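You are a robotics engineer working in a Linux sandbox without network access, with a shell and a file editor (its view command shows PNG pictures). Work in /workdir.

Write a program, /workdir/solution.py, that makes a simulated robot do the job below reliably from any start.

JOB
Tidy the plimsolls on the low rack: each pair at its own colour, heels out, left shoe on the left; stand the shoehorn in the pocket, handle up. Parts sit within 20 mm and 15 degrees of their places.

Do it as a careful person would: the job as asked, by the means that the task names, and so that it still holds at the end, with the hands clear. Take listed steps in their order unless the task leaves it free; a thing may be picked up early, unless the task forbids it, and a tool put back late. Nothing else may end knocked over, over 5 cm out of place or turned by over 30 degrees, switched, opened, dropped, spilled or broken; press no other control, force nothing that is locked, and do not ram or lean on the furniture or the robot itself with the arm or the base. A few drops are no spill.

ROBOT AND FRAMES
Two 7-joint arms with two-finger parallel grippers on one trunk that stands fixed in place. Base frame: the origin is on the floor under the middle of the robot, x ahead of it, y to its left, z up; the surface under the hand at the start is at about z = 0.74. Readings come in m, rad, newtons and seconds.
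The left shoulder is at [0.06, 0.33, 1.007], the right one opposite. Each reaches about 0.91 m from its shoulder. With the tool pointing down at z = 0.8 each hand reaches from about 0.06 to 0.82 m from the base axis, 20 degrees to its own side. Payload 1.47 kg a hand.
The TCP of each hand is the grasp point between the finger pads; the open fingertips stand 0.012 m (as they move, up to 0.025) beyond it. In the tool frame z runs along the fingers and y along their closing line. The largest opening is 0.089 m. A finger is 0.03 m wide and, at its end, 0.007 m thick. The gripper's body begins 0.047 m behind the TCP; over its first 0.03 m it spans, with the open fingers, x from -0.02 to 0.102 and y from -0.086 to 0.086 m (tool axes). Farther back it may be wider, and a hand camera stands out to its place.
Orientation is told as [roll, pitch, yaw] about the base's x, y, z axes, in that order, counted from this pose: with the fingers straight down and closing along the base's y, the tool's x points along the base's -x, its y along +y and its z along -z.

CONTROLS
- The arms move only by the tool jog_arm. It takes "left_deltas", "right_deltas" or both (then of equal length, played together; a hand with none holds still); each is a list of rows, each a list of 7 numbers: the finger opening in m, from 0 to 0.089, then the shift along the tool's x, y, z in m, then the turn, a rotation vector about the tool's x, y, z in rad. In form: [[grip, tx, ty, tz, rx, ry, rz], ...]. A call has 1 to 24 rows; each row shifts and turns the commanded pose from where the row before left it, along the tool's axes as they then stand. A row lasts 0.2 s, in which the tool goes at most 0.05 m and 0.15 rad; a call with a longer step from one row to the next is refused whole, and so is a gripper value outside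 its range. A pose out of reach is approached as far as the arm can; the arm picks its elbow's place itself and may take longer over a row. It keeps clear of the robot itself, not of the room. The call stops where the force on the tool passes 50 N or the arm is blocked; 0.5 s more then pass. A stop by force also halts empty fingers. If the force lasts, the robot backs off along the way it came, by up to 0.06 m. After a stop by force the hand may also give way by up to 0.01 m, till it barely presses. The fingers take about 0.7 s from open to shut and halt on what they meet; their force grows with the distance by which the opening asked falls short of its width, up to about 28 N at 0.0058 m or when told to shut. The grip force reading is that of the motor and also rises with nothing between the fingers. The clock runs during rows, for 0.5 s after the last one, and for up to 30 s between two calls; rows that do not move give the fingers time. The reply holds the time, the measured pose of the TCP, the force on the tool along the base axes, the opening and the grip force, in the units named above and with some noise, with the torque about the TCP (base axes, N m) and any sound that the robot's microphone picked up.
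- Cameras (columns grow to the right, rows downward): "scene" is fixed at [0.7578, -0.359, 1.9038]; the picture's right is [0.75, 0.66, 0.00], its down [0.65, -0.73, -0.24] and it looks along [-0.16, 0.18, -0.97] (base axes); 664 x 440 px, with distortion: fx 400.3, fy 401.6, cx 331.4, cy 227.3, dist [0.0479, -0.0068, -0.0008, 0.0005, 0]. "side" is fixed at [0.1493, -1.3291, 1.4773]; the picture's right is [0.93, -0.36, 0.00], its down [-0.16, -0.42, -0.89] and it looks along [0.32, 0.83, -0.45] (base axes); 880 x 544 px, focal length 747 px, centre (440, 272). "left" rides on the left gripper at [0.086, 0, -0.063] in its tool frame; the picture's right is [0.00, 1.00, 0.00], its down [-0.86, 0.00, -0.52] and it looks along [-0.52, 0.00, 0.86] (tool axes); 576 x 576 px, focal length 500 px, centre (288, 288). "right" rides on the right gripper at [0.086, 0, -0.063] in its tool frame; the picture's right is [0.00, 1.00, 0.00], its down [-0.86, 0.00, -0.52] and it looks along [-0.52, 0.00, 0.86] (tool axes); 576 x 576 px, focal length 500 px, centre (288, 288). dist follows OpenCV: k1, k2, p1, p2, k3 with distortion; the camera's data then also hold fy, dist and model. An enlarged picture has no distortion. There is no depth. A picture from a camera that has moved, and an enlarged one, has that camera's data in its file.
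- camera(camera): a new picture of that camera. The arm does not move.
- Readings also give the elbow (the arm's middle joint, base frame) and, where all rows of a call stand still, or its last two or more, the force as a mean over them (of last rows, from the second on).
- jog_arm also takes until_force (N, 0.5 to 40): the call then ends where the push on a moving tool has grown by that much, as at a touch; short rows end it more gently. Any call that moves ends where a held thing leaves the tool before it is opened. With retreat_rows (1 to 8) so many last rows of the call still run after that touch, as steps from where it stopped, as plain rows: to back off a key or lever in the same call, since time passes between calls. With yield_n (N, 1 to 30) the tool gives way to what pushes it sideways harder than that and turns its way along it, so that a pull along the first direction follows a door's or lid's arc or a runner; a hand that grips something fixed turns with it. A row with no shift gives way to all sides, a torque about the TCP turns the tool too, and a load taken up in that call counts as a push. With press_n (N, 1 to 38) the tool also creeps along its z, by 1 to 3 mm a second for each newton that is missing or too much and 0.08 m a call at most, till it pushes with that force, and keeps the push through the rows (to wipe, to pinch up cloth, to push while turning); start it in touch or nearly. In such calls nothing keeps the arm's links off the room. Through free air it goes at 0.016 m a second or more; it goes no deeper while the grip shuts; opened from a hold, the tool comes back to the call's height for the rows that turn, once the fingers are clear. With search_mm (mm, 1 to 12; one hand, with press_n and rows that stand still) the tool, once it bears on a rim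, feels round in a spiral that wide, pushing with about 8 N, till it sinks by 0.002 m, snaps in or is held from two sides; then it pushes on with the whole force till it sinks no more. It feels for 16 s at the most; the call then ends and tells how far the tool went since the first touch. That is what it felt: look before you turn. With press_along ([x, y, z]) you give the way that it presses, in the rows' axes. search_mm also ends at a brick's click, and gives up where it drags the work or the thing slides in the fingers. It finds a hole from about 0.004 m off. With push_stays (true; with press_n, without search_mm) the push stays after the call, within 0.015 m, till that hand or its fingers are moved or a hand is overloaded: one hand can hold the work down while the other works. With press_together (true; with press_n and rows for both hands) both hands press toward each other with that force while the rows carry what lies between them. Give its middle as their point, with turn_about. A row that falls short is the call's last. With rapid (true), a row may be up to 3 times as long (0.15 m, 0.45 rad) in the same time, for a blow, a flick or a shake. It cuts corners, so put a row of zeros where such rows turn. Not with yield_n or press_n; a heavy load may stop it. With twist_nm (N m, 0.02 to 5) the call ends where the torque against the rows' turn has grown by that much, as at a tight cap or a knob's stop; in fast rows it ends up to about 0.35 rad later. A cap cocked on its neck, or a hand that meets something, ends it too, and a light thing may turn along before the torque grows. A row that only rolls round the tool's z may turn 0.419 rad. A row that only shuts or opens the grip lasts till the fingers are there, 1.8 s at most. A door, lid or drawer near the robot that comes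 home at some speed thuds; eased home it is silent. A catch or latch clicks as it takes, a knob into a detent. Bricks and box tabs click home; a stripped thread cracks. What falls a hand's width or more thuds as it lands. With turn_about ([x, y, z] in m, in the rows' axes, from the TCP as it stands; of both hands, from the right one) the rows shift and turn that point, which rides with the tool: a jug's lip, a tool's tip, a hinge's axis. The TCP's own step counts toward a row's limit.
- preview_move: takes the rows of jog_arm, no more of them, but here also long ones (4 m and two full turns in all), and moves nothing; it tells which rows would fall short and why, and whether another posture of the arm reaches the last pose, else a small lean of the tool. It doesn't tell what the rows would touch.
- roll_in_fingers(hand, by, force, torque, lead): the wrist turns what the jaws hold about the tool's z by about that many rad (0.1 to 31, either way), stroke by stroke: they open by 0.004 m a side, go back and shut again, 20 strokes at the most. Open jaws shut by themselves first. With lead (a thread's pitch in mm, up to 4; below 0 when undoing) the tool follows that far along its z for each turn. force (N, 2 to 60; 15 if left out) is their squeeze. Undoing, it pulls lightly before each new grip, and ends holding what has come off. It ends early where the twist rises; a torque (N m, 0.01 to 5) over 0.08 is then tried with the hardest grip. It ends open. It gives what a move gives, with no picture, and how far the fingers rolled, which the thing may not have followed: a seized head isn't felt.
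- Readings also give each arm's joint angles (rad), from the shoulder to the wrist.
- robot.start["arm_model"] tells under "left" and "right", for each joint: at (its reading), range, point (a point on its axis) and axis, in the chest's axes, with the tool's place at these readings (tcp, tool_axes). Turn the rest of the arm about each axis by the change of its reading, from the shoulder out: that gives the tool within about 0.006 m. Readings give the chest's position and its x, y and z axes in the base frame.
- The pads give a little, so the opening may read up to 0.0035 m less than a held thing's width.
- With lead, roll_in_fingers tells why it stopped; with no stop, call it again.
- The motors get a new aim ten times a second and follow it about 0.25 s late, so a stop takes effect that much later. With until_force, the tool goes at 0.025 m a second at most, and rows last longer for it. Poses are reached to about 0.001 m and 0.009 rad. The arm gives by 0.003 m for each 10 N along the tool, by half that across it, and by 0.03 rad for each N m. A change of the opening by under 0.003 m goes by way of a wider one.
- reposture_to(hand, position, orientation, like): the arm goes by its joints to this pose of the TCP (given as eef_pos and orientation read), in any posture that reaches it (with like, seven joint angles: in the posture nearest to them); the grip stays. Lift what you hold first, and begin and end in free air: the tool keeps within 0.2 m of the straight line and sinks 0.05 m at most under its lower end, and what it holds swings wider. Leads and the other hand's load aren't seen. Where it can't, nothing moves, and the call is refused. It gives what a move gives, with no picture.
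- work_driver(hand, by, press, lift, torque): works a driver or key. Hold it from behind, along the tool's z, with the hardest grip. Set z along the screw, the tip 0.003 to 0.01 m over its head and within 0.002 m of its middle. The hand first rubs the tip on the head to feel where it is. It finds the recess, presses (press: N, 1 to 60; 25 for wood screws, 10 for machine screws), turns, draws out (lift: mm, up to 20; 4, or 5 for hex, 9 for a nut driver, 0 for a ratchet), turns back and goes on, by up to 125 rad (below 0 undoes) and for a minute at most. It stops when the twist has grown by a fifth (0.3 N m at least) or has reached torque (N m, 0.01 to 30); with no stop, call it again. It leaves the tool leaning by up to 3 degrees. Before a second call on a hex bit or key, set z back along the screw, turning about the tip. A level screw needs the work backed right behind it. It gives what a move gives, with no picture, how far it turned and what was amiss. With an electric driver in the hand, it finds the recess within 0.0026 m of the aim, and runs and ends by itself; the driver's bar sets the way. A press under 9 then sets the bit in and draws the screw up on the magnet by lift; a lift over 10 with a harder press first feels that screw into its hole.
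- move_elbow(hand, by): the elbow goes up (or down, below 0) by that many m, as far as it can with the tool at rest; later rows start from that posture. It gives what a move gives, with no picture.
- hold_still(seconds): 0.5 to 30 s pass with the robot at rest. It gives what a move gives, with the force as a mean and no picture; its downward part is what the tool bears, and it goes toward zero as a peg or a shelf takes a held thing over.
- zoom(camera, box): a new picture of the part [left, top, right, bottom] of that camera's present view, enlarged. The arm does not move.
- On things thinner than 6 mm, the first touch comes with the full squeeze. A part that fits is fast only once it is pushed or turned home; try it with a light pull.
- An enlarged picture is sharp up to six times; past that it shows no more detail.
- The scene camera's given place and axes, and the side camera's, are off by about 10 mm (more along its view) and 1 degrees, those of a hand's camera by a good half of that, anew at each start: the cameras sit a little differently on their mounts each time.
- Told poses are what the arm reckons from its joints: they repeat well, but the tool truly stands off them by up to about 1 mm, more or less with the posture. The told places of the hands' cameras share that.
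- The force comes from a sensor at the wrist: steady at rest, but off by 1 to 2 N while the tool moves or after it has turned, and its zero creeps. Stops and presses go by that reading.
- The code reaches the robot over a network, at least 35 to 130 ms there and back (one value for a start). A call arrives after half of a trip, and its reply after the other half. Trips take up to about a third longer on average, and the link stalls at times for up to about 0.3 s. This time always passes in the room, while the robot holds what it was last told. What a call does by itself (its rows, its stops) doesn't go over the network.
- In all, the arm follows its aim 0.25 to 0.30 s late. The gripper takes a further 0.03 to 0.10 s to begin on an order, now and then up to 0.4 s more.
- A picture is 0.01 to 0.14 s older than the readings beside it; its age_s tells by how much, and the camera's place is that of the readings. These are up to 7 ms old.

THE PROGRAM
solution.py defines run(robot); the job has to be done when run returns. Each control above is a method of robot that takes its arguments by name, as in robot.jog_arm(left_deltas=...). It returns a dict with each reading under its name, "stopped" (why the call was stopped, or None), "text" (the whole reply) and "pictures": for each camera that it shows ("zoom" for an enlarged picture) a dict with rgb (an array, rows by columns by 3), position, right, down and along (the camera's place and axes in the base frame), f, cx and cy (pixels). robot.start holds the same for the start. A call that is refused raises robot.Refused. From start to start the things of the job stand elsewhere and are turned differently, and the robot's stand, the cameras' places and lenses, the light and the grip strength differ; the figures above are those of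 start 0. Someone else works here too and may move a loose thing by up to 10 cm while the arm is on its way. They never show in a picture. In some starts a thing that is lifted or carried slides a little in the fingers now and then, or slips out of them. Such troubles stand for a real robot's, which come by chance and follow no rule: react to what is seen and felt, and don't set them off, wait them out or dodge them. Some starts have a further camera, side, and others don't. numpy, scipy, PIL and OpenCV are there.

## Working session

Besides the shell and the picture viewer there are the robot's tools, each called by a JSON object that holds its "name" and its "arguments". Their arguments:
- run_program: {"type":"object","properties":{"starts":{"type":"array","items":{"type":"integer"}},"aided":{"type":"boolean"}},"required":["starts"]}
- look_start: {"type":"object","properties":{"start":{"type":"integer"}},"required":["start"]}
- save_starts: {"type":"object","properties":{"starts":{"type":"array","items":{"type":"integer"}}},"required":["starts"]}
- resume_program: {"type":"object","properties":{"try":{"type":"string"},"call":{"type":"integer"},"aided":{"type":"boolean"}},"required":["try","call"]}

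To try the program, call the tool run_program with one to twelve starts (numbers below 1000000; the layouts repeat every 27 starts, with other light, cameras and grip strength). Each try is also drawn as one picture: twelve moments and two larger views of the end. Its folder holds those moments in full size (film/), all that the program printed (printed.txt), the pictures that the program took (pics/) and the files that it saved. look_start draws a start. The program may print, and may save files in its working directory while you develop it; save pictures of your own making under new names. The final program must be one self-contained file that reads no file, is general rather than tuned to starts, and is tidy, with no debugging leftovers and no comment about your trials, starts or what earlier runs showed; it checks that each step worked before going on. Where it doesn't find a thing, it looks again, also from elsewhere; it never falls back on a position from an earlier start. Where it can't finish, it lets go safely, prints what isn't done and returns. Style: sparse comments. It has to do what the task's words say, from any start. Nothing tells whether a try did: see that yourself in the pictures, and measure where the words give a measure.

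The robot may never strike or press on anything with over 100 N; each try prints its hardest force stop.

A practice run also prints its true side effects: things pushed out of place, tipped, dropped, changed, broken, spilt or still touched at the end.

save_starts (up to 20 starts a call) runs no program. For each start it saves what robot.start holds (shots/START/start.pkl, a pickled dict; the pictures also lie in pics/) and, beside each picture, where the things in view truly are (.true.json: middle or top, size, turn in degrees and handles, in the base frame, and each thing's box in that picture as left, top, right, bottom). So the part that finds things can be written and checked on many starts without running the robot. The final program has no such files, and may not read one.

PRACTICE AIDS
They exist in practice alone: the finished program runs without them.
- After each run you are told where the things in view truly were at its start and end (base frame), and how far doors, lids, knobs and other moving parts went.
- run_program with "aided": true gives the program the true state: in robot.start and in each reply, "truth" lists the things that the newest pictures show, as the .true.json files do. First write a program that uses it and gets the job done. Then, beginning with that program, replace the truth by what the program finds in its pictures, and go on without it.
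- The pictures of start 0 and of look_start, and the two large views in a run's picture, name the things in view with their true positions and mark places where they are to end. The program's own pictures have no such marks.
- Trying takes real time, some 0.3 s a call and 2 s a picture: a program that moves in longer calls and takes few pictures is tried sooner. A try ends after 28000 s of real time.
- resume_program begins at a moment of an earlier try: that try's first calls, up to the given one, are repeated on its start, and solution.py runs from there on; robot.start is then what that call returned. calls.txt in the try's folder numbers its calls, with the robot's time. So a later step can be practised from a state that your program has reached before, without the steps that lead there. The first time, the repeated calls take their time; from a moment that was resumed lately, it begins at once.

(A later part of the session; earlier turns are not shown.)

```bash
cd /workdir && cat dev/p4.py dev/p5.py
```

```text
# ---------------------------------------------------------------- the arms
# A stance is [x, y, z, yaw, pitch, roll] of a tool; its yaw is unwrapped as the wrist is wound.

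DOWN = np.diag([-1.0, 1.0, -1.0, 1.0])
LENS = np.array([0.086, 0.0, -0.063])
GAZE = np.array([-0.517, 0.0, 0.856])
WIDE = 0.089
STRETCH = 0.635


class Slipped(Exception):
    """The held thing has left the hand."""


def tool(stance):
    return frame(stance[:3], *stance[3:]) @ DOWN


def stance_of(pose, yaw_near=0):
    yaw, pitch, roll = Rotation.from_matrix((pose @ DOWN)[:3, :3]).as_euler("ZYX", degrees=True)
    return np.array([*pose[:3, 3], yaw_near + wrap(yaw - yaw_near), pitch, roll])


def shifted(stance, by):
    return stance + np.r_[by, 0, 0, 0]


def raised(stance, height):
    return shifted(stance, UP * max(height - stance[2], 0))


def way_out(pose):
    """The steepest direction that keeps the fingers in their own planes."""
    return unit(UP - pose[2, 1] * pose[:3, 1])


def backed(stance, distance):
    return shifted(stance, distance * way_out(tool(stance)))


def hand_boxes(opening):
    """Boxes round the +y half of the fingers, their links, the camera and the wrist, in the tool's frame."""
    tip, y = np.interp(opening, [0.032, 0.068, WIDE], [0.0246, 0.019, 0.012]), opening / 2
    knuckle = 0.0555 + 0.355 * opening
    return np.array([[[-0.0155, y, tip - 0.040], [0.0155, y + 0.007, tip]],
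                     [[-0.009, y, tip - 0.040], [0.009, y + 0.0125, tip - 0.010]],
                     [[-0.016, y - 0.002, tip - 0.052], [0.016, y + 0.020, tip - 0.040]],
                     [[-0.016, y, tip - 0.066], [0.016, knuckle - 0.012, tip - 0.052]],
                     [[-0.020, 0, -0.080], [0.020, knuckle, tip - 0.066]],
                     [[0, 0, -0.130], [0.104, 0.045, -0.055]],
                     [[-0.060, 0, -0.320], [0.060, 0.055, -0.080]]])


def hand_corners(pose, opening):
    boxes = hand_boxes(opening)
    corners = np.where(grid(*[[0, 1]] * 3), boxes[:, 1:], boxes[:, :1]).reshape(-1, 3)
    return apply(pose, np.vstack([corners, corners * [1, -1, 1]]))


def box_gaps(boxes, points):
    points = np.where([False, True, False], abs(points), points)[:, None]
    return np.maximum(boxes[:, 0] - points, points - boxes[:, 1]).max(2).min(1)


def hand_gap(pose, opening, cloud):
    points = local(pose, cloud)
    near = (abs(points[:, 1]) < 0.11) & (abs(points[:, 0]) < 0.12) & (points[:, 2] < 0.04)
    return box_gaps(hand_boxes(opening), points[near]).min(initial=0.02)


def steps_between(a, b, step):
    d = b - a
    count = int(np.ceil(max(1, norm(d[:3]) / step, np.radians(norm(d[3:5]) + abs(d[5])) / 0.145)))
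    return list(np.linspace(a, b, count + 1)[1:])


class Arm:
    def __init__(self, robot, name):
        self.robot, self.name = robot, name
        self.side = 1 if name == "left" else -1
        self.shoulder = np.array([0.06, 0.33 * self.side, 1.007])
        self.rest = np.array([0.30, 0.50 * self.side, 1.06])
        self.mount = np.zeros(6)
        self.opening = WIDE
        self.held = self.view = None
        self.read(robot.start)

    def read(self, reply):
        self.joints = np.array(reply[self.name + "_joint angles"])
        self.width = reply[self.name + "_width"]
        stance = np.r_[reply[self.name + "_eef_pos"], np.degrees(reply[self.name + "_orientation"])[::-1]]
        self.stance = stance_of(tool(stance), self.azimuth(tool(stance)) + 180 + self.side * np.degrees(self.joints[6]))

    def wrist(self, pose):
        return pose[:3, 3] - 0.247 * pose[:3, 2] - self.shoulder

    def azimuth(self, pose):
        return heading(self.wrist(pose))

    def stretch(self, pose):
        wrist = self.wrist(pose) @ pose[:3, :3]
        return np.hypot(wrist[2], norm(wrist[:2]) - 0.076)

    def windings(self, pose):
        """The stances in which the last joint can give this pose, each with a cost."""
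        for twist in (90, 270):
            stance = stance_of(pose, self.azimuth(pose) + twist)
            wound = stance[3] - self.azimuth(pose) - 180
            excess = max(abs(wound) - 175, 0) * (1 if wound * self.side < 0 else 2)
            if excess < 25 and (wound < 0) == (twist < 180):
                yield 4 * excess, stance

    def rows(self, path):
        poses = [tool(stance) for stance in path]
        moves = [np.linalg.inv(a) @ b for a, b in zip(poses, poses[1:])]
        return {self.name + "_deltas": [[self.opening, *m[:3, 3].tolist(),
                                         *Rotation.from_matrix(m[:3, :3]).as_rotvec().tolist()] for m in moves]}

    def path(self, way, step):
        path = [self.stance]
        for stance in way:
            path += steps_between(path[-1], stance, step)
        return path

    def jog(self, path, **limits):
        reply = self.robot.jog_arm(**self.rows(path), **limits)
        self.read(reply)
        if self.held and ("left the tool" in (reply["stopped"] or "") or self.width < 0.004):
            raise Slipped
        return not reply["stopped"] and within(tool(self.stance), tool(path[-1]), 0.008, 3)

    def move(self, *way, step=0.048, **limits):
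        """Go through these stances; tells whether the last one was reached."""
        path = self.path(way, step)
        return all(self.jog(path[i:i + 25], **limits) for i in range(0, len(path) - 1, 24))

    def can_move(self, way):
        path = self.path(way, 0.048)
        picks = np.unique(np.linspace(0, len(path) - 1, 25).round().astype(int))
        try:
            reply = self.robot.preview_move(**self.rows([path[i] for i in picks]))
        except self.robot.Refused:
            return True
        return not any("fall short" in key for key in reply)

    def fingers(self, opening):
        self.opening = float(opening)
        self.jog([self.stance] * 2)

    def look(self):
        self.view = View(self.robot.camera(camera=self.name)["pictures"][self.name], self.mount)
        return self.view

    def sees(self, view, points):
        """Which points show in its picture, past the fingers."""
        hand, fingers = tool(self.stance), hand_boxes(self.width)[:4]
        sights = np.linspace(local(hand, points), local(hand, view.at), 20)
        return view.shows(points, 10) & np.all([box_gaps(fingers, s) > 0.002 for s in sights], 0)

    def cramped(self):
        return abs(self.joints[2]) > 0.9

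    def straighten(self):
        """Take the resting place with the elbow upright."""
        azimuth = heading(self.rest - self.shoulder)
        wound = np.clip(self.joints[6], -2.2, 2.2)
        yaw = np.radians(wrap(azimuth + 180 + self.side * np.degrees(wound)))
        try:
            self.read(self.robot.reposture_to(
                hand=self.name, position=self.rest.tolist(), orientation=[0.0, 0.0, float(yaw)],
                like=[-float(np.radians(abs(azimuth))), -0.4, 0.0, 2.2, 0.0, 1.35, float(wound)]))
        except self.robot.Refused:
            self.read(self.robot.move_elbow(hand=self.name, by=0.2))


# ---------------------------------------------------------------- grasps

Grasp = namedtuple("Grasp", "key cost opening pose settled")
Move = namedtuple("Move", "cost thing arm grasp pick place goal")


def shoe_grasp(cost, opening, at, yaw, lean, roll):
    """A pinch round `at`; squeezed, the shoe settles with its sides or its sole nearly flat on a pad."""
    def pose(angle):
        return frame(at, roll=angle) @ frame(yaw=yaw, pitch=lean) @ DOWN
    square = 90 * round(roll / 90)
    return Grasp((*at, yaw, lean, roll), cost, opening, pose(roll), pose(np.clip(roll, square - 13, square + 13)))


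def horn_grasp(cost, opening, x, yaw, lean, roll):
    height = 0.024 * np.cos(np.radians(lean)) + 0.0155 * np.sin(np.radians(abs(lean))) - 0.0055

    def pose(angle):
        return frame(roll=angle) @ frame([x, 0, height], yaw, lean) @ DOWN
    return Grasp((x, yaw, lean, roll), cost, opening, pose(roll), pose(roll / 2))


def final_grasps(thing):
    """Grasps with which a thing that lies flat can go straight to its place."""
    if isinstance(thing, Horn):
        return [horn_grasp(4 * abs(lean - 48), opening, 0.058, 0, lean, 0)
                for lean, opening in ((48, 0.04), (54, 0.034), (42, 0.034))]
    y = 0.0025 if thing.side == "L" else -0.0025
    holds = [(0, 0.064, (-0.014, y, 0.042), 0), (60, 0.060, (-0.003, y, 0.052), 0),
             (30, 0.060, (-0.012, y - 0.002, 0.045), 8), (30, 0.060, (-0.012, y + 0.002, 0.045), -8)]
    return [shoe_grasp(cost + 3 * abs(lean - 8), opening, at, 180, lean, roll)
            for lean in (8, 0, 18, -8, 28, -16) for cost, opening, at, roll in holds]


def any_grasps(thing):
    """Grasps with which a thing can be brought to the table, however it lies."""
    if isinstance(thing, Horn):
        return [horn_grasp(abs(lean) + 4 * abs(roll) + yaw / 6 + 1000 * (x - 0.032), 0.029 if roll else 0.036,
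                           x, yaw, lean, roll)
                for x in (0.032, 0.055) for yaw in (0, 180) for lean in (0, 25, -25, 50)
                for roll in (0, 12, -12, 22, -22, 35, -35)]
    grasps = final_grasps(thing) if thing.flat else []
    for roll, x, yaw, lean in itertools.product(range(-180, 180, 15), (-0.014, -0.045), (180, 0), (5, 30, -20)):
        skew = abs(roll - 90 * round(roll / 90))
        cost = 100 + 3 * skew + abs(roll) + 40 * (yaw == 0) + 60 * (x < -0.02) + abs(lean)
        if abs(roll) <= 30:
            at = x, -0.012 * np.sin(np.radians(roll)), 0.044
            grasps.append(shoe_grasp(cost, 0.068 + skew / 4000, at, yaw, lean, roll))
        elif skew <= 30:
            at = x, -0.008 * np.sin(np.radians(roll)), 0.029
            grasps.append(shoe_grasp(cost, 0.082, at, yaw, lean, roll))
    return grasps
```

```bash
cd /workdir && sed -n 1,480p dev/p6.py
```

```text
# ---------------------------------------------------------------- the job

BACK = 0.130  # the hands keep this side of whatever stands behind the rack
TRIES = 8


class Job:
    def __init__(self, robot):
        self.robot = robot
        self.arms = [Arm(robot, "left"), Arm(robot, "right")]
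        self.active = self.arms[1]
        self.shoes = {(colour, side): Shoe(colour, side) for colour in COLOURS for side in SLOTS}
        self.horn = Horn()
        self.things = [*self.shoes.values(), self.horn]
        self.rack_points = rack_cloud()
        self.rack = self.order = self.pocket = None
        self.site = None  # the rack's frame, turned so that x points away from the robot
        self.depth = None
        self.horn_stands = False
        self.failures = Counter()

    # ---- room to move

    def known(self, *ignored):
        return [t for t in self.things if t.pose is not None and t not in ignored]

    def travel_height(self, arm, stances):
        tops = [t.cloud()[:, 2].max() for t in self.known(arm.held) if not t.lost]
        top = max([TABLE + 0.132 + 0.05 * any(t.lost for t in self.things), *tops])
        hang = 0.042
        for stance in stances:
            hang = max(hang, stance[2] - hand_corners(tool(stance), arm.opening)[:, 2].min())
            if arm.held:
                hang = max(hang, stance[2] - apply(tool(stance) @ arm.held.grip, arm.held.points)[:, 2].min())
        return top + hang + 0.03

    def overhang(self, pose):
        return -1 if self.site is None else local(self.site, hand_corners(pose, WIDE))[:, 0].max() - BACK

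    def route(self, arm, start, end):
        """Up, across and down to `end`, bent toward the robot where room or reach demand it."""
        height = self.travel_height(arm, np.linspace(start, end, 4))
        way = steps_between(raised(start, height), raised(end, height), 0.03 if arm.held else 0.046)
        for stance in way[:-1] if end[2] >= height else way:
            if self.overhang(tool(stance)) > 0:
                stance[:3] -= self.site[:3, 0] * self.overhang(tool(stance))
            stance[:2] -= unit(arm.wrist(tool(stance))[:2]) * 1.2 * max(arm.stretch(tool(stance)) - STRETCH, 0)
        return [raised(start, height)] * int(start[2] < height - 0.004) + way + [end]

    def above(self, arm, stance):
        clear = backed(stance, 0.06)
        return raised(clear, self.travel_height(arm, [clear]))

    def travel(self, arm, stance):
        if arm.move(*self.route(arm, arm.stance, stance)):
            return True
        self.park(arm, straighten=True)
        return arm.move(*self.route(arm, arm.stance, stance))

    def park(self, arm, straighten=False):
        if norm(arm.stance[:3] - arm.rest) > 0.02:
            twist = np.clip(arm.stance[3] - arm.azimuth(tool(arm.stance)), 60, 300)
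            stance = np.r_[arm.rest, heading(arm.rest - arm.shoulder) + twist, 0, 0]
            straighten |= not arm.move(*self.route(arm, arm.stance, stance))
        if straighten or arm.cramped():
            arm.straighten()

    def use(self, arm):
        self.park(self.arms[arm is self.arms[0]])
        if arm.cramped():
            self.park(arm)
        self.active = arm
        return arm

    def arm_near(self, point):
        return self.use(self.arms[int(point[1] + 0.06 * self.active.side < 0)])

    # ---- looking

    def look_at(self, arm, target, yaw, pitch, distance):
        """A picture of the target, from as near the asked direction as room and reach allow."""
        options = []
        for lean, roll in grid(range(-30, 31, 5), range(-30, 31, 5)):
            pose = frame(target, heading(self.site[:, 0]) + yaw, pitch + lean, roll) @ DOWN
            pose = pose @ frame(-LENS - distance * GAZE)
            excess = max(arm.stretch(pose) - 0.62, 0) + 3 * max(self.overhang(pose), 0)
            options.append((np.hypot(lean, roll) + 3000 * excess, pose))
        pose = min(options, key=lambda o: o[0])[1]
        stance = min(arm.windings(pose), key=lambda w: 2 * w[0] + abs(w[1][3] - arm.stance[3]))[1]
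        stance = shifted(stance, -self.site[:3, 0] * max(self.overhang(pose), 0))
        arm.opening = WIDE
        self.travel(arm, raised(stance, self.travel_height(arm, [stance])))
        return arm.look()

    def scene(self):
        for arm in self.arms:
            self.park(arm)
        return View(self.robot.camera(camera="scene")["pictures"]["scene"])

    def set_rack(self, rack):
        self.rack = rack
        self.site = rack @ frame(yaw=0 if rack[0, 0] > 0 else 180)
        self.pocket = None

    def survey(self):
        """Find the rack, true up the hand cameras, and read the cards and the shoes."""
        scenes = [View(self.robot.start["pictures"]["scene"]), self.scene()]
        self.site = max(map(rough_rack, scenes), key=lambda found: found[0])[1]
        views = {arm: [] for arm in self.arms}
        for shift in (0, 0.05, -0.05):
            mounts = []
            for arm in self.arms:
                self.use(arm)
                inner, outer = 0.13 * arm.side - self.site[1, 3] / 2, 0.40 * arm.side
                middle = (inner + outer) / 2
                for along, yaw, pitch in ((inner, 20, 8), (outer, 30, 8), (middle, 90, 30),
                                          (inner, 180, 20), (outer, 180, 20), (middle, 270, 25)):
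                    target = apply(self.site, [-0.02, along + shift, 0.07])
                    views[arm].append(self.look_at(arm, target, yaw * arm.side, pitch, 0.32))
                mounts.append(calibrate(views[arm]))
            seen = sum(views.values(), [])
            cards = all(mount is not None for mount in mounts) and read_cards(seen)
            if cards:
                break
        else:
            raise Stuck("the rack's cards could not be read")
        for arm, mount in zip(self.arms, mounts):
            arm.mount = mount
        self.set_rack(cards[0])
        self.order = cards[1]
        self.depth = table_depth(seen, self.site)
        for shoe in self.shoes.values():
            self.settle(shoe, seen)
        self.find(self.horn, [spot for view in scenes[::-1] + seen for spot in purple_patches(view, self.site)])

    def sightings(self, view):
        """Shoes whose labels show them standing flat: pose and misfit of each."""
        found = {}
        for letter in view.letters:
            shoe = self.shoes.get((letter.around, letter.side))
            if shoe and letter.paper == "white" and tilt(-view.rays(letter.at)) < 45:
                pose, misfit = min((shoe.pose_from(view, letter, level) for level in (TABLE, TABLE + BARS)),
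                                   key=lambda fit: fit[1])
                if misfit < 0.11 and view.shows(apply(pose, LABELS[shoe.side][0]), 25):
                    found[shoe] = pose, misfit
        return found

    def settle(self, shoe, views):
        """Accept a shoe as standing flat where two views agree on it."""
        seen = sorted(filter(None, (self.sightings(view).get(shoe) for view in views)), key=lambda fit: fit[1])
        for (a, _), (b, _) in itertools.combinations(seen, 2):
            if within(a, b, 0.005, 5):
                shoe.found(a, flat=True)
                return True
        return False

    def observe(self, view):
        """Bring the standing shoes up to date; gives those that the view confirms."""
        confirmed = []
        for shoe, (pose, misfit) in self.sightings(view).items():
            if shoe.lost or not shoe.flat or any(within(pose, t.pose, 0.015, 20) for t in self.known(shoe)):
                continue
            if misfit < 0.05 or not within(pose, shoe.pose, 0.006, 5):
                shoe.pose = pose
            confirmed.append(shoe)
        return confirmed

    def matcher(self, thing, views):
        decoys = [t.cloud() for t in self.known(thing) if t.colour == thing.colour and not t.lost]
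        if thing.colour in self.order:
            along = card_middle(self.order.index(thing.colour)) + np.array([-0.08, 0.08])
            card = apply(self.rack, grid([BOARD], along, [0.059, 0.125]))
            decoys.append(card)
        return Matcher(thing, views, decoys)

    def examine(self, thing, spot):
        """Look at a spot from three sides; where the thing seems to lie nearby, look there."""
        for _ in range(3):
            arm, views = self.arm_near(spot), []
            for yaw in (90, 180, 270) if arm.stance[3] < 180 else (270, 180, 90):
                views.append(self.look_at(arm, spot, yaw, 15, 0.31))
                self.observe(views[-1])
                if thing is not self.horn and self.settle(thing, views):
                    return True
            pose, likeness = self.matcher(thing, views).search(spot)
            centre = apply(pose, thing.middle)
            if likeness > 0.52 and norm(centre - spot) < 0.06:
                thing.matched(pose)
                return True
            if likeness < 0.42 or norm(centre - spot) < 0.01:
                break
            spot = centre
        return False

    def places_to_search(self, thing, hints):
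        yield from sorted(hints, key=lambda spot: norm(spot - self.site[:3, 3]) // 0.6)
        if thing.pose is not None:
            yield np.r_[thing.centre()[:2], TABLE + 0.06]
        if thing is self.horn:
            yield from purple_patches(self.scene(), self.site)
        sweep = apply(self.site, grid([-0.1], np.linspace(-0.55, 0.55, 5), [0.05]))
        yield from sorted(sweep, key=lambda spot: norm(spot - self.active.stance[:3]))

    def find(self, thing, hints=()):
        searched = []
        for spot in self.places_to_search(thing, hints):
            if all(norm(spot - other) > 0.06 for other in searched):
                if self.examine(thing, spot):
                    return True
                searched.append(spot)
        thing.pose = None
        thing.misses += TRIES // 2
        return False

    def confirm(self, thing, arm):
        """Whether the arm's camera shows the thing where it is thought to be."""
        view, before = arm.look(), thing.pose
        if thing in self.observe(view):
            return within(before, thing.pose, 0.010, 8)
        part = arm.sees(view, thing.cloud())
        if part.sum() < 40:
            return True
        shifts = grid(*[np.linspace(-0.024, 0.024, 13)] * 2, [0])
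        scores = Matcher(thing, [view], part=part).scores([frame(shift) @ thing.pose for shift in shifts])
        lenience = 0.03 + 0.05 * min(thing.misses, 3)
        return scores[norm(shifts) < 0.0095].max() + lenience >= max(scores.max(), 0.5)

    # ---- planning

    def home(self, shoe):
        return self.rack @ frame([-0.002, card_middle(self.order.index(shoe.colour)) + SLOTS[shoe.side], BARS])

    def in_pocket(self, lift, aside, yaw=0, pitch=0):
        pocket = POCKET if self.pocket is None else self.pocket
        foot = frame([*pocket[:2], POCKET_FLOOR + lift], 90 * np.sign(pocket[1]), -90)
        return self.rack @ foot @ frame([0, 0, aside], yaw, pitch) @ frame([0.0875, 0, 0])

    def at_home(self, shoe):
        slack = (0.007, 5) if shoe.placings < 3 else (0.014, 10)
        return not shoe.lost and within(shoe.pose, self.home(shoe), *slack)

    def in_the_way(self, thing, pose, gap):
        outline = KDTree(apply(pose, thing.points)[:, :2])
        return [t for t in self.known(thing)
                if norm(t.centre() - pose[:3, 3]) < 0.25 and outline.query(t.cloud()[:, :2])[0].min() < gap]

    def obstacles(self, *ignored):
        return np.vstack([apply(self.rack, self.rack_points), *(t.cloud() for t in self.known(*ignored))])

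    def stances(self, pose, opening, cloud):
        """Each arm's ways of bringing its open hand to this pose: cost, arm, stance."""
        lean = tilt(-pose[:, 2])
        if lean > 56 or self.overhang(pose) > 0:
            return []
        out = way_out(pose)
        lift = max(TABLE + 0.002 - hand_corners(pose, opening)[:, 2].min(), 0) / out[2]
        if lift > opening / 3:
            return []
        pose = frame(lift * out) @ pose
        gap = min(hand_gap(frame(d * out) @ pose, opening, cloud) for d in (0, 0.04))
        if gap < -0.001:
            return []
        cost = 4000 * lift + 20000 * max(0.005 - gap, 0) + lean / 2
        high = frame(0.06 * out + UP * max(TABLE + 0.15 - pose[2, 3], 0.02)) @ pose
        found = []
        for arm in self.arms:
            stretch = max(arm.stretch(pose), arm.stretch(high))
            if stretch < STRETCH and norm(arm.wrist(pose)[:2]) > 0.2:
                reach = 100 * stretch + 3000 * max(stretch - 0.58, 0)
                found += [(cost + reach + winding, arm, stance) for winding, stance in arm.windings(pose)]
        return found

    def picks(self, thing, pose, grasps):
        cloud = self.obstacles(thing)
        cloud = cloud[norm(cloud - pose[:3, 3]) < 0.3]
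        picks = [(grasp, self.stances(pose @ grasp.pose, grasp.opening, cloud)) for grasp in grasps]
        return [pick for pick in picks if pick[1]]

    def best_move(self, thing, picks, goal, gone=()):
        cloud = self.obstacles(thing, *gone)
        cloud = cloud[norm(cloud - goal[:3, 3]) < 0.3]
        moves = []
        for grasp, starts in picks:
            ends = self.stances(goal @ grasp.settled, grasp.opening, cloud)
            for (first, arm, pick), (second, same, place) in itertools.product(starts, ends):
                if arm is same:
                    cost = grasp.cost + first + second + abs(place[3] - pick[3]) / 2
                    cost += 150 * self.failures[thing, arm, grasp.key] + 40 * self.failures[thing, arm]
                    moves.append(Move(cost, thing, arm, grasp, pick, place, goal))
        return min(moves, key=lambda move: move.cost, default=None)

    def final_move(self, thing, pose):
        """The move that takes a thing from this pose to its place once that is vacant."""
        picks = self.picks(thing, pose, final_grasps(thing))
        if thing is not self.horn:
            home = self.home(thing)
            return self.best_move(thing, picks, home, self.in_the_way(thing, home, 0.002))
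        return self.best_move(thing, picks, self.in_pocket(0.004, 0.001))

    def table_move(self, thing, must_lead_on=False):
        """A move to a bare spot of the table, if possible one from which the thing can go to its place."""
        picks = self.picks(thing, thing.pose, any_grasps(thing))
        picks.sort(key=lambda p: p[0].cost + min(cost + 150 * self.failures[thing, arm, p[0].key]
                                                 for cost, arm, _ in p[1]))
        target = apply(self.rack, POCKET) if thing is self.horn else self.home(thing)[:3, 3]
        near_side = local(self.site, apply(self.rack, [BOARD, 0, 0]))[0] < 0
        lane = min(0.20 if near_side or not thing.flat else 0.175, self.depth - 0.04)
        moves = []
        for along, yaw in grid(np.arange(-0.5, 0.51, 0.05), [90, -90]) if picks else ():
            spot = thing.lying(self.site @ frame([-lane, along, 0], yaw))
            if self.in_the_way(thing, spot, 0.04):
                continue
            goals = [(abs(roll), thing.rolled(spot, roll)) for roll in thing.release_rolls()]
            for roll, move in [(roll, self.best_move(thing, picks[:14], goal)) for roll, goal in goals]:
                onward = move and self.final_move(thing, spot)
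                if onward or move and not must_lead_on:
                    detour = norm(spot[:3, 3] - thing.centre()) + norm(spot[:3, 3] - target)
                    extra = 3 * roll + 300 * detour + (onward.cost if onward else 1500)
                    moves.append((move.cost + extra + 60 * thing.misses * RNG.random(), move))
        return min(moves, key=lambda m: m[0])[1] if moves else None

    def next_shoe_move(self):
        todo = [s for s in self.shoes.values() if not s.lost and not self.at_home(s) and s.misses < TRIES]
        for shoe in sorted((s for s in todo if not s.flat), key=lambda s: -s.centre()[2]):
            move = self.table_move(shoe)
            if move:
                return move
        direct = {shoe: self.final_move(shoe, shoe.pose) for shoe in todo if shoe.flat}
        blockers = {shoe: self.in_the_way(shoe, self.home(shoe), 0.001) for shoe in direct}
        ready = [move for shoe, move in direct.items() if move and not blockers[shoe]]
        if ready:
            return min(ready, key=lambda m: m.cost / 10 + 100 * (m.arm is not self.active) + 4000 * m.pick[2])
        relayed = [shoe for shoe in direct if not blockers[shoe]]
        blocking = sorted((t for t in self.things if t.misses < TRIES and any(t in b for b in blockers.values())),
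                          key=lambda t: (t not in direct, direct.get(t) is not None))
        options = [(thing, True) for thing in relayed + blocking[:3]] + [(thing, False) for thing in blocking]
        return next(filter(None, itertools.starmap(self.table_move, options)), None)

    # ---- handling

    def perform(self, move):
        arm, thing = self.use(move.arm), move.thing
        try:
            done = self.within_reach(move) and self.pick_up(move)
            if done:
                done = self.insert(move) if tilt(move.goal[:, 0]) < 45 else self.set_down(move)
            if arm.held:
                self.put_back(move)
        except Slipped:
            thing.pose, thing.lost = tool(arm.stance) @ thing.grip, True
            arm.held = None
            arm.fingers(move.grasp.opening)
            arm.move(shifted(arm.stance, 0.03 * UP))
            return
        if not done:
            thing.misses += 1
            self.failures.update([(thing, arm), (thing, arm, move.grasp.key)])

    def within_reach(self, move):
        arm = move.arm
        start, end = self.above(arm, move.pick), self.above(arm, move.place)
        for last_try in (False, True):
            if arm.can_move([*self.route(arm, arm.stance, start), move.pick, start,
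                             *self.route(arm, start, end), move.place]):
                return True
            if not last_try:
                self.park(arm, straighten=True)
        return False

    def pick_up(self, move):
        arm, thing, planned = move.arm, move.thing, move.thing.pose
        arm.opening = move.grasp.opening
        if not self.travel(arm, self.above(arm, move.pick)):
            return False
        if not self.confirm(thing, arm):
            thing.lost = thing.pose is planned
            return False
        pick = stance_of(thing.pose @ np.linalg.inv(planned) @ tool(move.pick), move.pick[3])
        feel = 0.006 if thing is self.horn and thing.flat else 0
        if arm.move(backed(pick, 0.06), step=0.03):
            if not arm.move(backed(pick, -feel), step=0.004, until_force=3 if feel else 6):
                arm.move(backed(arm.stance, 0.001 if feel else 0.003))
        if norm(arm.stance[:3] - pick[:3]) < (0.006 if feel else 0.012) and self.confirm(thing, arm):
            hand = tool(arm.stance)
            arm.fingers(0)
            if 0.012 < arm.width < move.grasp.opening - 0.003:
                thing.grip = np.linalg.inv(move.grasp.settled) @ move.grasp.pose @ np.linalg.inv(hand) @ thing.pose
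                arm.held = thing
                if thing is self.horn:
                    thing.measure(arm.view)
                if feel and tilt(way_out(hand)) > 8:  # a slanted pinch is weak: drag it into the open first
                    arm.move(shifted(arm.stance, 0.03 * unit(way_out(hand) * [1, 1, 0.05])), step=0.006)
                arm.move(backed(arm.stance, 0.06), step=0.02)
                return True
            arm.fingers(move.grasp.opening)
        arm.move(backed(arm.stance, 0.06), step=0.02)
        thing.lost = True
        return False

    def slide_of(self, shoe, arm):
        """How far a held shoe has slid toward its toe."""
        view, pose = arm.look(), tool(arm.stance) @ shoe.grip
        middle, _, down = LABELS[shoe.side]
        for letter in view.letters:
            ends = letter.at + np.outer([0, 0.5, -0.5], letter.span[:, 1])
            at, low, high = local(pose, view.on_plane(ends, apply(pose, middle), pose[:3, 2]))
            if letter.side == shoe.side and norm(at - middle) < 0.04 and norm(low - high) > 0.7 * norm(down):
                return at[0] - middle[0]
        return 0

    def lower_and_release(self, arm, stance, opening):
        thing = arm.held
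        arm.move(shifted(stance, 0.065 * UP), step=0.025)
        arm.move(shifted(stance, -(0.003 if thing.flat else 0.012) * UP), step=0.005, until_force=4)
        thing.pose, thing.lost = tool(arm.stance) @ thing.grip, True
        arm.held = None
        arm.fingers(opening)
        arm.move(backed(arm.stance, 0.06), step=0.02)

    def set_down(self, move):
        arm, thing, place = move.arm, move.thing, move.place
        if not self.travel(arm, self.above(arm, place)):
            return False
        if thing is self.horn:
            self.lower_and_release(arm, place, move.grasp.opening)
            return True
        self.lower_and_release(arm, shifted(place, -self.slide_of(thing, arm) * move.goal[:3, 0]), move.grasp.opening)
        thing.placings += within(move.goal, self.home(thing), 0.001, 1)
        if tilt(move.goal[:, 2]) < 5:
            thing.found(move.goal, flat=True)
            arm.move(self.above(arm, place), step=0.03)
            thing.lost = not self.confirm(thing, arm) and thing.pose is move.goal
        return True

    def put_back(self, move):
        self.travel(move.arm, self.above(move.arm, move.pick))
        self.lower_and_release(move.arm, move.pick, move.grasp.opening)

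    # ---- the shoehorn

    def locate_pocket(self):
        for end, pitch in itertools.product((1, -1), (33, 40)):
            expected = POCKET * [1, end, 1]
            spot = apply(self.rack, expected)
            view = self.look_at(self.arm_near(spot), spot, 90 * np.sign(local(self.site, spot)[1]), pitch, 0.26)
            self.pocket = find_pocket(view, self.rack, expected)
            if self.pocket is not None:
                return
        raise Stuck("the pocket was not found")

    def insert(self, move):
        arm, horn = move.arm, self.horn
        outward = self.rack[:3, 1] * np.sign(self.pocket[1])
        beside = apply(self.site, [-0.15, local(self.site, move.place[:3])[1], 0])
        beside = np.r_[beside, move.place[3], move.pick[4] / 2, 0]
        if not (self.travel(arm, self.above(arm, beside)) and self.travel(arm, shifted(move.place, 0.135 * UP))):
            return False
        for nudge in (0, 0.004, -0.004, 0.008, -0.008):
            if not horn.regauge(arm.look(), tool(arm.stance)):
                return False
            seat = shifted(stance_of(move.goal @ np.linalg.inv(horn.grip), move.place[3]), nudge * outward)
            if not within(tool(seat), tool(move.place), 0.035, 15):
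                return False
            seat = raised(seat, move.place[2])
            arm.move(shifted(seat, 0.125 * UP), step=0.02)
            rim = [shifted(seat, height * UP) for height in np.arange(0.068, 0.045, -0.002)]
            if arm.move(*rim, shifted(seat, 0.025 * UP), step=0.01, until_force=3) and self.blade_in_pocket(arm.look()):
                arm.move(shifted(seat, -0.005 * UP), step=0.002, until_force=2.5)
                horn.found(move.goal, flat=False)
                arm.held = None
                arm.fingers(0.06)
                arm.move(shifted(arm.stance, -0.06 * tool(arm.stance)[:3, 2]), step=0.02)
                self.check_horn()
                return self.horn_stands
            arm.move(raised(arm.stance, seat[2] + 0.135), step=0.02)
        return False

    def blade_in_pocket(self, view):
        """The blade must show in the pocket's mouth, and pass behind the rack's hoop."""
        across = grid(np.linspace(-0.004, 0.004, 5), [-0.002, 0, 0.002], [0])
```

```bash
cd /workdir && sed -n 480,580p dev/p6.py; cat dev/p0.py dev/p2.py
```

```text
        across = grid(np.linspace(-0.004, 0.004, 5), [-0.002, 0, 0.002], [0])
        hoop = [self.pocket[0], HOOP[0] * np.sign(self.pocket[1]), HOOP[1]]
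        pixels = view.pixels(apply(self.rack, [self.pocket + across, hoop + across]))
        in_mouth, on_hoop = sample(view.maps["purple"], pixels, 0).mean(1)
        return in_mouth > 80 and on_hoop < 200

    def check_horn(self):
        """Look from two sides for a handle that stands out of the pocket at the right height."""
        spot = apply(self.rack, self.pocket + [0, 0, 0.06])
        arm, end = self.arm_near(spot), np.sign(local(self.site, spot)[1])
        views = [self.look_at(arm, spot, yaw * end, -5, 0.25) for yaw in (90, 30)]
        matcher = Matcher(self.horn, views, part=self.horn.points[:, 0] > 0.03)
        leans = grid([-0.004, 0, 0.004], np.arange(-12, 13, 1.5), np.arange(-12, 13, 1.5))
        seated, proud = (matcher.scores([self.in_pocket(lift, *lean) for lean in leans]).max() for lift in (0, 0.02))
        self.horn_stands = seated > max(proud, 0.68)
        self.horn.lost = not self.horn_stands

    # ---- the steps

    def sort_shoes(self):
        for _ in range(70):
            for thing in self.things:
                if thing.lost and thing.misses < TRIES:
                    self.find(thing)
            move = self.next_shoe_move()
            if not move:
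                return
            self.perform(move)

    def inspect(self):
        """Look along the whole rack; tells whether every shoe is in its place."""
        views = []
        for along in self.active.side * CARD_PITCH * np.array([2.25, 0.75, -0.75, -2.25]):
            spot = apply(self.site, [0, along, 0.08])
            views.append(self.look_at(self.arm_near(spot), spot, 180, 28, 0.31))
        cards = read_cards(views, self.order)
        if cards and not within(cards[0], self.rack, 0.005, 0.6):
            self.set_rack(cards[0])
        confirmed = [shoe for view in views for shoe in self.observe(view)]
        for shoe in self.shoes.values():
            if shoe not in confirmed and shoe.misses < TRIES:
                shoe.lost = True
                self.find(shoe)
        return all(map(self.at_home, self.shoes.values()))

    def stand_horn(self):
        horn = self.horn
        if self.pocket is None:
            self.locate_pocket()
        if self.horn_stands:
            self.check_horn()
        for _ in range(2 * TRIES):
            if self.horn_stands or horn.misses >= TRIES or not self.find(horn):
                return
            move = horn.flat and self.final_move(horn, horn.pose) or self.table_move(horn)
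            if not move:
                return
            self.perform(move)

    def work(self):
        self.survey()
        for _ in range(3):
            for _ in range(3):
                self.sort_shoes()
                if self.inspect():
                    break
            self.stand_horn()
            if self.inspect() and self.horn_stands:
                return

    def let_go(self, arm):
        """Set down what the hand holds on whatever lies below it."""
        with suppress(Slipped):
            arm.move(shifted(arm.stance, UP * (TABLE - arm.stance[2])), step=0.01, until_force=4)
        arm.held.lost, arm.held = True, None
        arm.fingers(min(arm.width + 0.03, WIDE))

    def finish(self):
        for arm in self.arms:
            with suppress(self.robot.Refused):
                if arm.held:
                    self.let_go(arm)
                self.park(arm)
        undone = [shoe.name for shoe in self.shoes.values() if not self.at_home(shoe)]
        undone += [self.horn.name] * (not self.horn_stands)
        print("Not in place: " + ", ".join(undone) if undone else "All plimsolls and the shoehorn are in place.")


def run(robot):
    job = Job(robot)
    try:
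        job.work()
    except (Stuck, robot.Refused) as problem:
        print("Stopped:", problem)
    job.finish()
"""Sort the plimsolls on the low rack and stand the shoehorn in its pocket."""
import itertools
from collections import Counter, namedtuple
from contextlib import suppress
from functools import cached_property

import cv2
import numpy as np
from scipy.optimize import least_squares
from scipy.spatial import KDTree
from scipy.spatial.transform import Rotation

TABLE = 0.74
UP = np.array([0.0, 0.0, 1.0])
RNG = np.random.default_rng(0)


class Stuck(Exception):
    """A step could not be done."""


# ---------------------------------------------------------------- geometry

def norm(v):
    return np.linalg.norm(v, axis=-1)


def unit(v):
    return v / (norm(v)[..., None] + 1e-12)


def wrap(degrees):
    return (degrees + 180) % 360 - 180


def heading(v):
    return np.degrees(np.arctan2(v[1], v[0]))


def frame(at=(0, 0, 0), yaw=0, pitch=0, roll=0):
    angles = np.radians([yaw, pitch, roll])
    (cy, cp, cr), (sy, sp, sr) = np.cos(angles), np.sin(angles)
    return np.array([[cy * cp, cy * sp * sr - sy * cr, cy * sp * cr + sy * sr, at[0]],
                     [sy * cp, sy * sp * sr + cy * cr, sy * sp * cr - cy * sr, at[1]],
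                     [-sp, cp * sr, cp * cr, at[2]],
                     [0, 0, 0, 1]])


def apply(pose, points):
    return np.asarray(points) @ pose[:3, :3].T + pose[:3, 3]


def local(pose, points):
    return (np.asarray(points) - pose[:3, 3]) @ pose[:3, :3]


def apart(a, b):
    """Distance in metres and angle in degrees between two poses."""
    cos = (np.sum(a[:3, :3] * b[:3, :3]) - 1) / 2
    return norm(a[:3, 3] - b[:3, 3]), np.degrees(np.arccos(np.clip(cos, -1, 1)))


def within(a, b, metres, degrees):
    distance, angle = apart(a, b)
    return distance < metres and angle < degrees


def tilt(axis):
    return np.degrees(np.arccos(np.clip(axis[2], -1, 1)))


def grid(*axes):
    return np.stack(np.meshgrid(*axes, indexing="ij"), -1).reshape(-1, len(axes))


# ---------------------------------------------------------------- shoes and shoehorn

SHOE_LINES = np.array([  # a right shoe in mm: x, middle, half width, top of the sole, top
    [-87, -84, -78, -68, -55, -25, 0, 25, 42, 58, 72, 82, 88],
    [1, 1, 1, 1, 0, -1, -1, 0, 1.5, 2.5, 3.5, 3.5, 4],
    [6, 14, 21, 26, 27, 26, 28.5, 32, 32, 28.5, 22, 13, 3],
    [16, 16, 16, 16, 16, 16, 15, 13, 12, 12, 13, 14, 14],
    [18, 32, 58, 60, 61, 61, 60, 47, 39, 35, 30, 23, 16]])
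HORN_LINES = np.array([  # from the blade's tip to the ring in mm: x, half width, half thickness
    [-87.5, -87, -85, -80, -70, -39, 4, 12, 22, 60, 68, 76, 84, 87.5],
    [2, 7, 12, 15.5, 17, 17.5, 8, 7, 8.5, 10, 8.5, 11.5, 8, 2],
    [0.5, 2, 2.5, 3, 3, 3, 4, 6, 8, 9, 6, 3, 3, 0.5]])
LABELS = {  # middle, rightward and downward side of the label on a shoe
    "L": np.array([[54, -1.8, 35.3], [-0.6, -19.1, 0.8], [-20.2, 1.9, 2.9]]) / 1000,
    "R": np.array([[54, 2.0, 35.4], [-0.2, -20.3, 0.2], [-20.3, -1.8, 3.5]]) / 1000,
}


class Thing:
    """A loose thing: rings of surface points, the tint of each, and where it was last seen."""

    def __init__(self, name, colour, rings, paint):
        self.name, self.colour = name, colour
        round_ring = np.roll(rings, -1, 1) - np.roll(rings, 1, 1)
        self.normals = unit(np.cross(round_ring, np.gradient(rings, axis=0))).reshape(-1, 3)
        self.points = rings.reshape(-1, 3) / 1000
        self.paint = paint.ravel()
        self.middle = (self.points.min(0) + self.points.max(0)) / 2
        self.pose = None
        self.grip = None  # its pose in the tool's frame while it is held
        self.lost, self.flat = True, False
        self.misses = 0
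        self.placings = 0

    def cloud(self):
        return apply(self.pose, self.points)

    def centre(self):
        return apply(self.pose, self.middle)

    def found(self, pose, flat):
        self.pose, self.flat, self.lost = pose, flat, False

    def rolled(self, pose, roll):
        """That pose rolled about the thing's length, with its lowest point as low as before."""
        turned = pose @ frame(self.middle, roll=roll) @ frame(-self.middle)
        return frame(UP * (apply(pose, self.points)[:, 2].min() - apply(turned, self.points)[:, 2].min())) @ turned


class Shoe(Thing):
    def __init__(self, colour, side):
        self.side = side
        x = np.r_[-87, -84:-77:2, -73:83:5, 85, 88][:, None]
        middle, half, sole, top = (np.interp(x, SHOE_LINES[0], line) for line in SHOE_LINES[1:])
        across = np.array([0.17, 0.5, 0.82, 0.98, 1, 1, 0.92, 0.91, 0.88, 0.82, 0.72, 0.57, 0.37, 0.13])
        rise = np.array([-1, -1, -1, -0.8, -0.5, -0.2, 0.08, 0.25, 0.42, 0.58, 0.73, 0.86, 0.95, 1])
        across, rise = np.r_[across, -across[::-1]], np.r_[rise, rise[::-1]]
        y = half * across
        z = sole + rise * np.where(rise > 0, top - sole, sole)
        z = np.minimum(z, np.interp(x, [-76, -55, -30, -25], [58, 47, 51, 61]))
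        x = x + 0 * y
        paint = np.select(
            [rise + 0 * x == -1, rise + 0 * x < 0,
             (x > -71) & (x < -29) & (abs(y) < 12),
             (x > 44) & (x < 64) & (abs(y) < 10),
             (x > -8) & (x < 36) & (abs(y) < 14) | (x > -8) & (x < 18) & (z > 24) | (x < -74) & (abs(y) < 7)],
            ["gum", "white", "dark", "mixed", "mixed"], colour)
        y = y + (middle if side == "R" else -middle)
        super().__init__(f"{colour} {side} plimsoll", colour, np.stack([x, y, z], -1), paint)

    def lying(self, spot):
        return spot

    def matched(self, pose):
        self.found(pose, flat=False)

    def release_rolls(self):
        """An overturned shoe is righted in steps; from a small roll it falls on its sole."""
        if tilt(self.pose[:, 2]) < 45:
            return [0]
        return [0, 40, -40] if tilt(self.pose[:, 2]) < 135 else [40, -40, 130, -130]

    def pose_from(self, view, letter, level):
        """Its pose if it stands flat at that level, and how badly the label's shape fits that."""
        middle, right, down = LABELS[self.side]
        at = view.on_plane(letter.at, UP * (level + middle[2]))
        ends = letter.at + np.array([letter.span.T, -letter.span.T]) / 2
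        normal = UP
        for _ in range(3):
            sides = np.subtract(*view.on_plane(ends, at, normal))
            turn = (sides[:, :2] @ [1, 1j] / (np.array([right, down])[:, :2] @ [1, 1j])) @ [1, 2]
            pose = frame(at, np.angle(turn, deg=True))
            normal = pose[:3, :3] @ unit(np.cross(down, right))
        return pose @ frame(-middle), norm(sides @ pose[:3, :3] - [right, down]).max() / norm(down)


class Horn(Thing):
    def __init__(self):
        x = np.r_[-87.5, -87, -85, -80:85:5, 85, 87.5][:, None]
        half, thick = (np.interp(x, HORN_LINES[0], line) for line in HORN_LINES[1:])
        angle = np.radians(np.arange(0, 360, 20))
        angle = np.arctan2(np.sqrt(thick) * np.sin(angle), np.sqrt(half) * np.cos(angle))
        rings = np.stack([x + 0 * angle, half * np.cos(angle), thick * np.sin(angle)], -1)
        super().__init__("shoehorn", "purple", rings, np.full(angle.shape, "purple"))
        self.widths = None

    def measure(self, view):
        """Note its outline as it lies on the table between the fingers."""
        self.widths = HORN_LINES[0] / 1000, HORN_LINES[1] / 500
        edges = blade_edges(view, view.maps["red"] < 100)
        if edges is not None:
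            along, widths = blade_widths(view, edges, self.pose)
            plausible = abs(widths - np.interp(along, *self.widths)) < 0.008
            if plausible.mean() > 0.8:
                self.widths = along[plausible], widths[plausible]

    def regauge(self, view, hand):
        """Correct its grip where the outline shows that it has slid between the pads."""
        edges = blade_edges(view, view.maps["purple"] > 127)
        if edges is None:
            return False

        def slid(s):
            return self.grip @ frame([0.055 + s[0], 0, s[1]], pitch=s[2]) @ frame([-0.055, 0, 0])

        def errors(s):
            along, widths = blade_widths(view, edges, hand @ slid(s))
            return np.r_[widths * (1 + s[3]) - np.interp(along, *self.widths), [s[1] / 20, s[3] / 500] * 20]

        fit = min((least_squares(errors, [0, 0, pitch, 0], x_scale=[0.001, 0.001, 1, 0.01],
                                 loss="soft_l1", f_scale=0.0003) for pitch in (0, -20, 20)), key=lambda f: f.cost)
        if np.median(abs(fit.fun)) > 0.001:
            return False
        if norm(apply(slid(fit.x), self.points[0]) - apply(self.grip, self.points[0])) > 0.0055:
            self.grip = slid(fit.x)
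        return True

    def lying(self, spot):
        return spot @ frame([0, 0, 0.007], pitch=-2)

    def matched(self, pose):
        at, yaw, pitch = pose[:3, 3], heading(pose[:, 0]), tilt(pose[:, 0]) - 90
        flat = at[2] < TABLE + 0.014 and abs(pitch + 2) < 8
        self.found(self.lying(frame([at[0], at[1], TABLE], yaw)) if flat else frame(at, yaw, pitch), flat)

    def release_rolls(self):
        return [0]


def blade_edges(view, mask):
    """Left and right edge of the shoehorn between the fingers, in each row of the picture above them."""
    mask = mask[:345]
    middle = 200 + int(np.convolve(mask[150:, 200:376].sum(0), np.hanning(60), "same").argmax())
    left, right = np.argmin(mask[:, middle::-1], 1), np.argmin(mask[:, middle:], 1)
    rows = np.flatnonzero(np.minimum(left, right) > 10)
    if len(rows) < 60:
        return None
    rough = np.stack([np.c_[middle - left[rows], rows], np.c_[middle + right[rows], rows]])
    offsets = np.arange(-3, 4)
    steps = norm(np.diff([np.float32(sample(view.rgb, rough + [d, 0])) for d in offsets], axis=0)) ** 2 + 0.1
    return rough + np.tensordot(offsets[1:] - 0.5, steps / steps.sum(0), 1)[..., None] * [1, 0]


def blade_widths(view, edges, pose):
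    """Places along a shoehorn in that pose, and how wide it seems at each."""
    left, right = local(pose, view.on_plane(edges, pose[:3, 3], pose[:3, 2]))
    return (left + right)[:, 0] / 2, abs(left - right)[:, 1]


class Matcher:
    """Finds the pose in which a thing best explains some views.

    `decoys` are point clouds of other things of the same colour; they count as unknown.
    `part` picks the points of the thing that are not hidden.
    """

    def __init__(self, thing, views, decoys=(), part=slice(None)):
        self.thing, self.views = thing, views
        paints, layer = np.unique(thing.paint, return_inverse=True)
        self.surface = np.float32(thing.points - thing.middle)[part], np.float32(thing.normals)[part], layer[part]
        self.atlases, self.traces = [], []
        for view in views:
            maps = dict(view.maps)
            maps["gum"] = np.uint8(0.9 * cv2.add(maps["orange"], maps["yellow"]) * self.dull(view))
            cap = np.full_like(maps["gum"], 255)
            for cloud in decoys:
                if view.shows(cloud).any():
                    cv2.fillConvexPoly(cap, cv2.convexHull(np.int32(view.pixels(cloud).clip(-3000, 3000))), 90)
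            maps[thing.colour] = np.minimum(maps[thing.colour], cap)
            maps["mixed"] = cv2.add(maps[thing.colour], maps["white"])
            self.atlases.append(np.vstack([np.pad(maps[p], 2, constant_values=90) for p in paints]))
            trace = np.max([maps[p] for p in paints if p in (thing.colour, "gum")], 0)
            self.traces.append(cv2.GaussianBlur(trace, (0, 0), 7))

    @staticmethod
    def dull(view):
        light = view.rgb.max(2)
        return light < 0.85 * np.percentile(light, 80)

    def likeness(self, turns, centres, every=1, rim=0.0025):
        points, normals, layer = (values[::every] for values in self.surface)
        total = 0
        for view, atlas in zip(self.views, self.atlases):
            eye = np.einsum("nij,ni->nj", turns, view.at - centres)
            facing = (eye @ normals.T - (points * normals).sum(1)) / norm(eye)[:, None]
            axes, origin = np.float32(view.axes.T @ turns), np.float32((centres - view.at) @ view.axes)
            height, width = view.rgb.shape[:2]

            def shade(offset):
                x, y, z = (axes @ (points + offset * normals).T + origin[..., None]).transpose(1, 0, 2)
                scale = np.float32(view.focal[0]) / np.maximum(z, 0.01)
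                columns = np.clip(x * scale + float(view.centre[0]) + 2, 0, width + 3)
                rows = np.clip(y * scale + float(view.centre[1]) + 2, 0, height + 3)
                return cv2.remap(atlas, columns, rows + np.float32(layer * (height + 4)), cv2.INTER_LINEAR) / 255

            front = np.clip(3 * facing, 0, 1)
            edge = np.clip(1 - abs(facing) / 0.4, 0, 1)
            total += 0.7 * (front * shade(0)).sum(1) / (front.sum(1) + 1)
            total += 0.3 * (edge * (shade(-rim) - shade(rim))).sum(1) / (edge.sum(1) + 1)
        sunk = TABLE - 0.004 - (turns[:, 2] @ points.T).min(1) - centres[:, 2]
        return total / len(self.views) - 10 * np.maximum(sunk, 0)

    def scores(self, poses, rim=0.0025):
        poses = np.array(poses)
        return self.likeness(poses[:, :3, :3], poses[:, :3] @ np.r_[self.thing.middle, 1], rim=rim)

    def climb(self, turns, centres, stages):
        for keep, children, spread, every in stages:
            best = np.argsort(-self.likeness(turns, centres, every))[:keep]
            turns, centres = turns[best], centres[best]
            for _ in range(4):
                steps = RNG.normal(size=(len(turns), children, 6)) * spread
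                steps[:, 0] = 0
                twist = Rotation.from_rotvec(steps[..., 3:].reshape(-1, 3) * [35, 15, 15]).as_matrix()
                turns = np.repeat(turns, children, 0) @ twist
                centres = (centres[:, None] + steps[..., :3]).reshape(-1, 3)
                scores = self.likeness(turns, centres, every, 0.001 + spread / 2).reshape(-1, children)
                best = scores.argmax(1) + children * np.arange(len(scores))
                turns, centres = turns[best], centres[best]
        best = scores.max(1).argmax()
        pose = frame(centres[best])
        pose[:3, :3] = turns[best]
        return pose @ frame(-self.thing.middle), scores.max()

    def refine(self, pose):
        return self.climb(np.repeat(pose[None, :3, :3], 3, 0), np.tile(apply(pose, self.thing.middle), (3, 1)),
                          [(3, 50, 0.004, 1), (2, 60, 0.002, 1), (1, 100, 0.001, 1), (1, 100, 0.0004, 1)])

    def search(self, near):
        reach = np.arange(-0.25, 0.25, 0.01)
        spots = grid(near[0] + reach, near[1] + reach, TABLE + np.arange(0.008, 0.18, 0.012))
        trace = np.mean([sample(t, v.pixels(spots).reshape(len(reach), -1, 2), 50).ravel()
                         for v, t in zip(self.views, self.traces)], 0)
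        odds = (trace + 1) ** 8
        centres = RNG.choice(spots, 5000, p=odds / odds.sum())
        angles = RNG.uniform(-180, 180, (5000, 3)) * [1, 0.5, 1]
        angles[:, 1:] *= RNG.uniform(0.1, 1, (5000, 2))
        turns = Rotation.from_euler("ZYX", angles, degrees=True).as_matrix()
        pose, _ = self.climb(turns, centres, [(200, 8, 0.012, 9), (60, 16, 0.008, 5), (16, 30, 0.004, 3),
                                              (6, 40, 0.002, 1)])
        return self.refine(pose)
```

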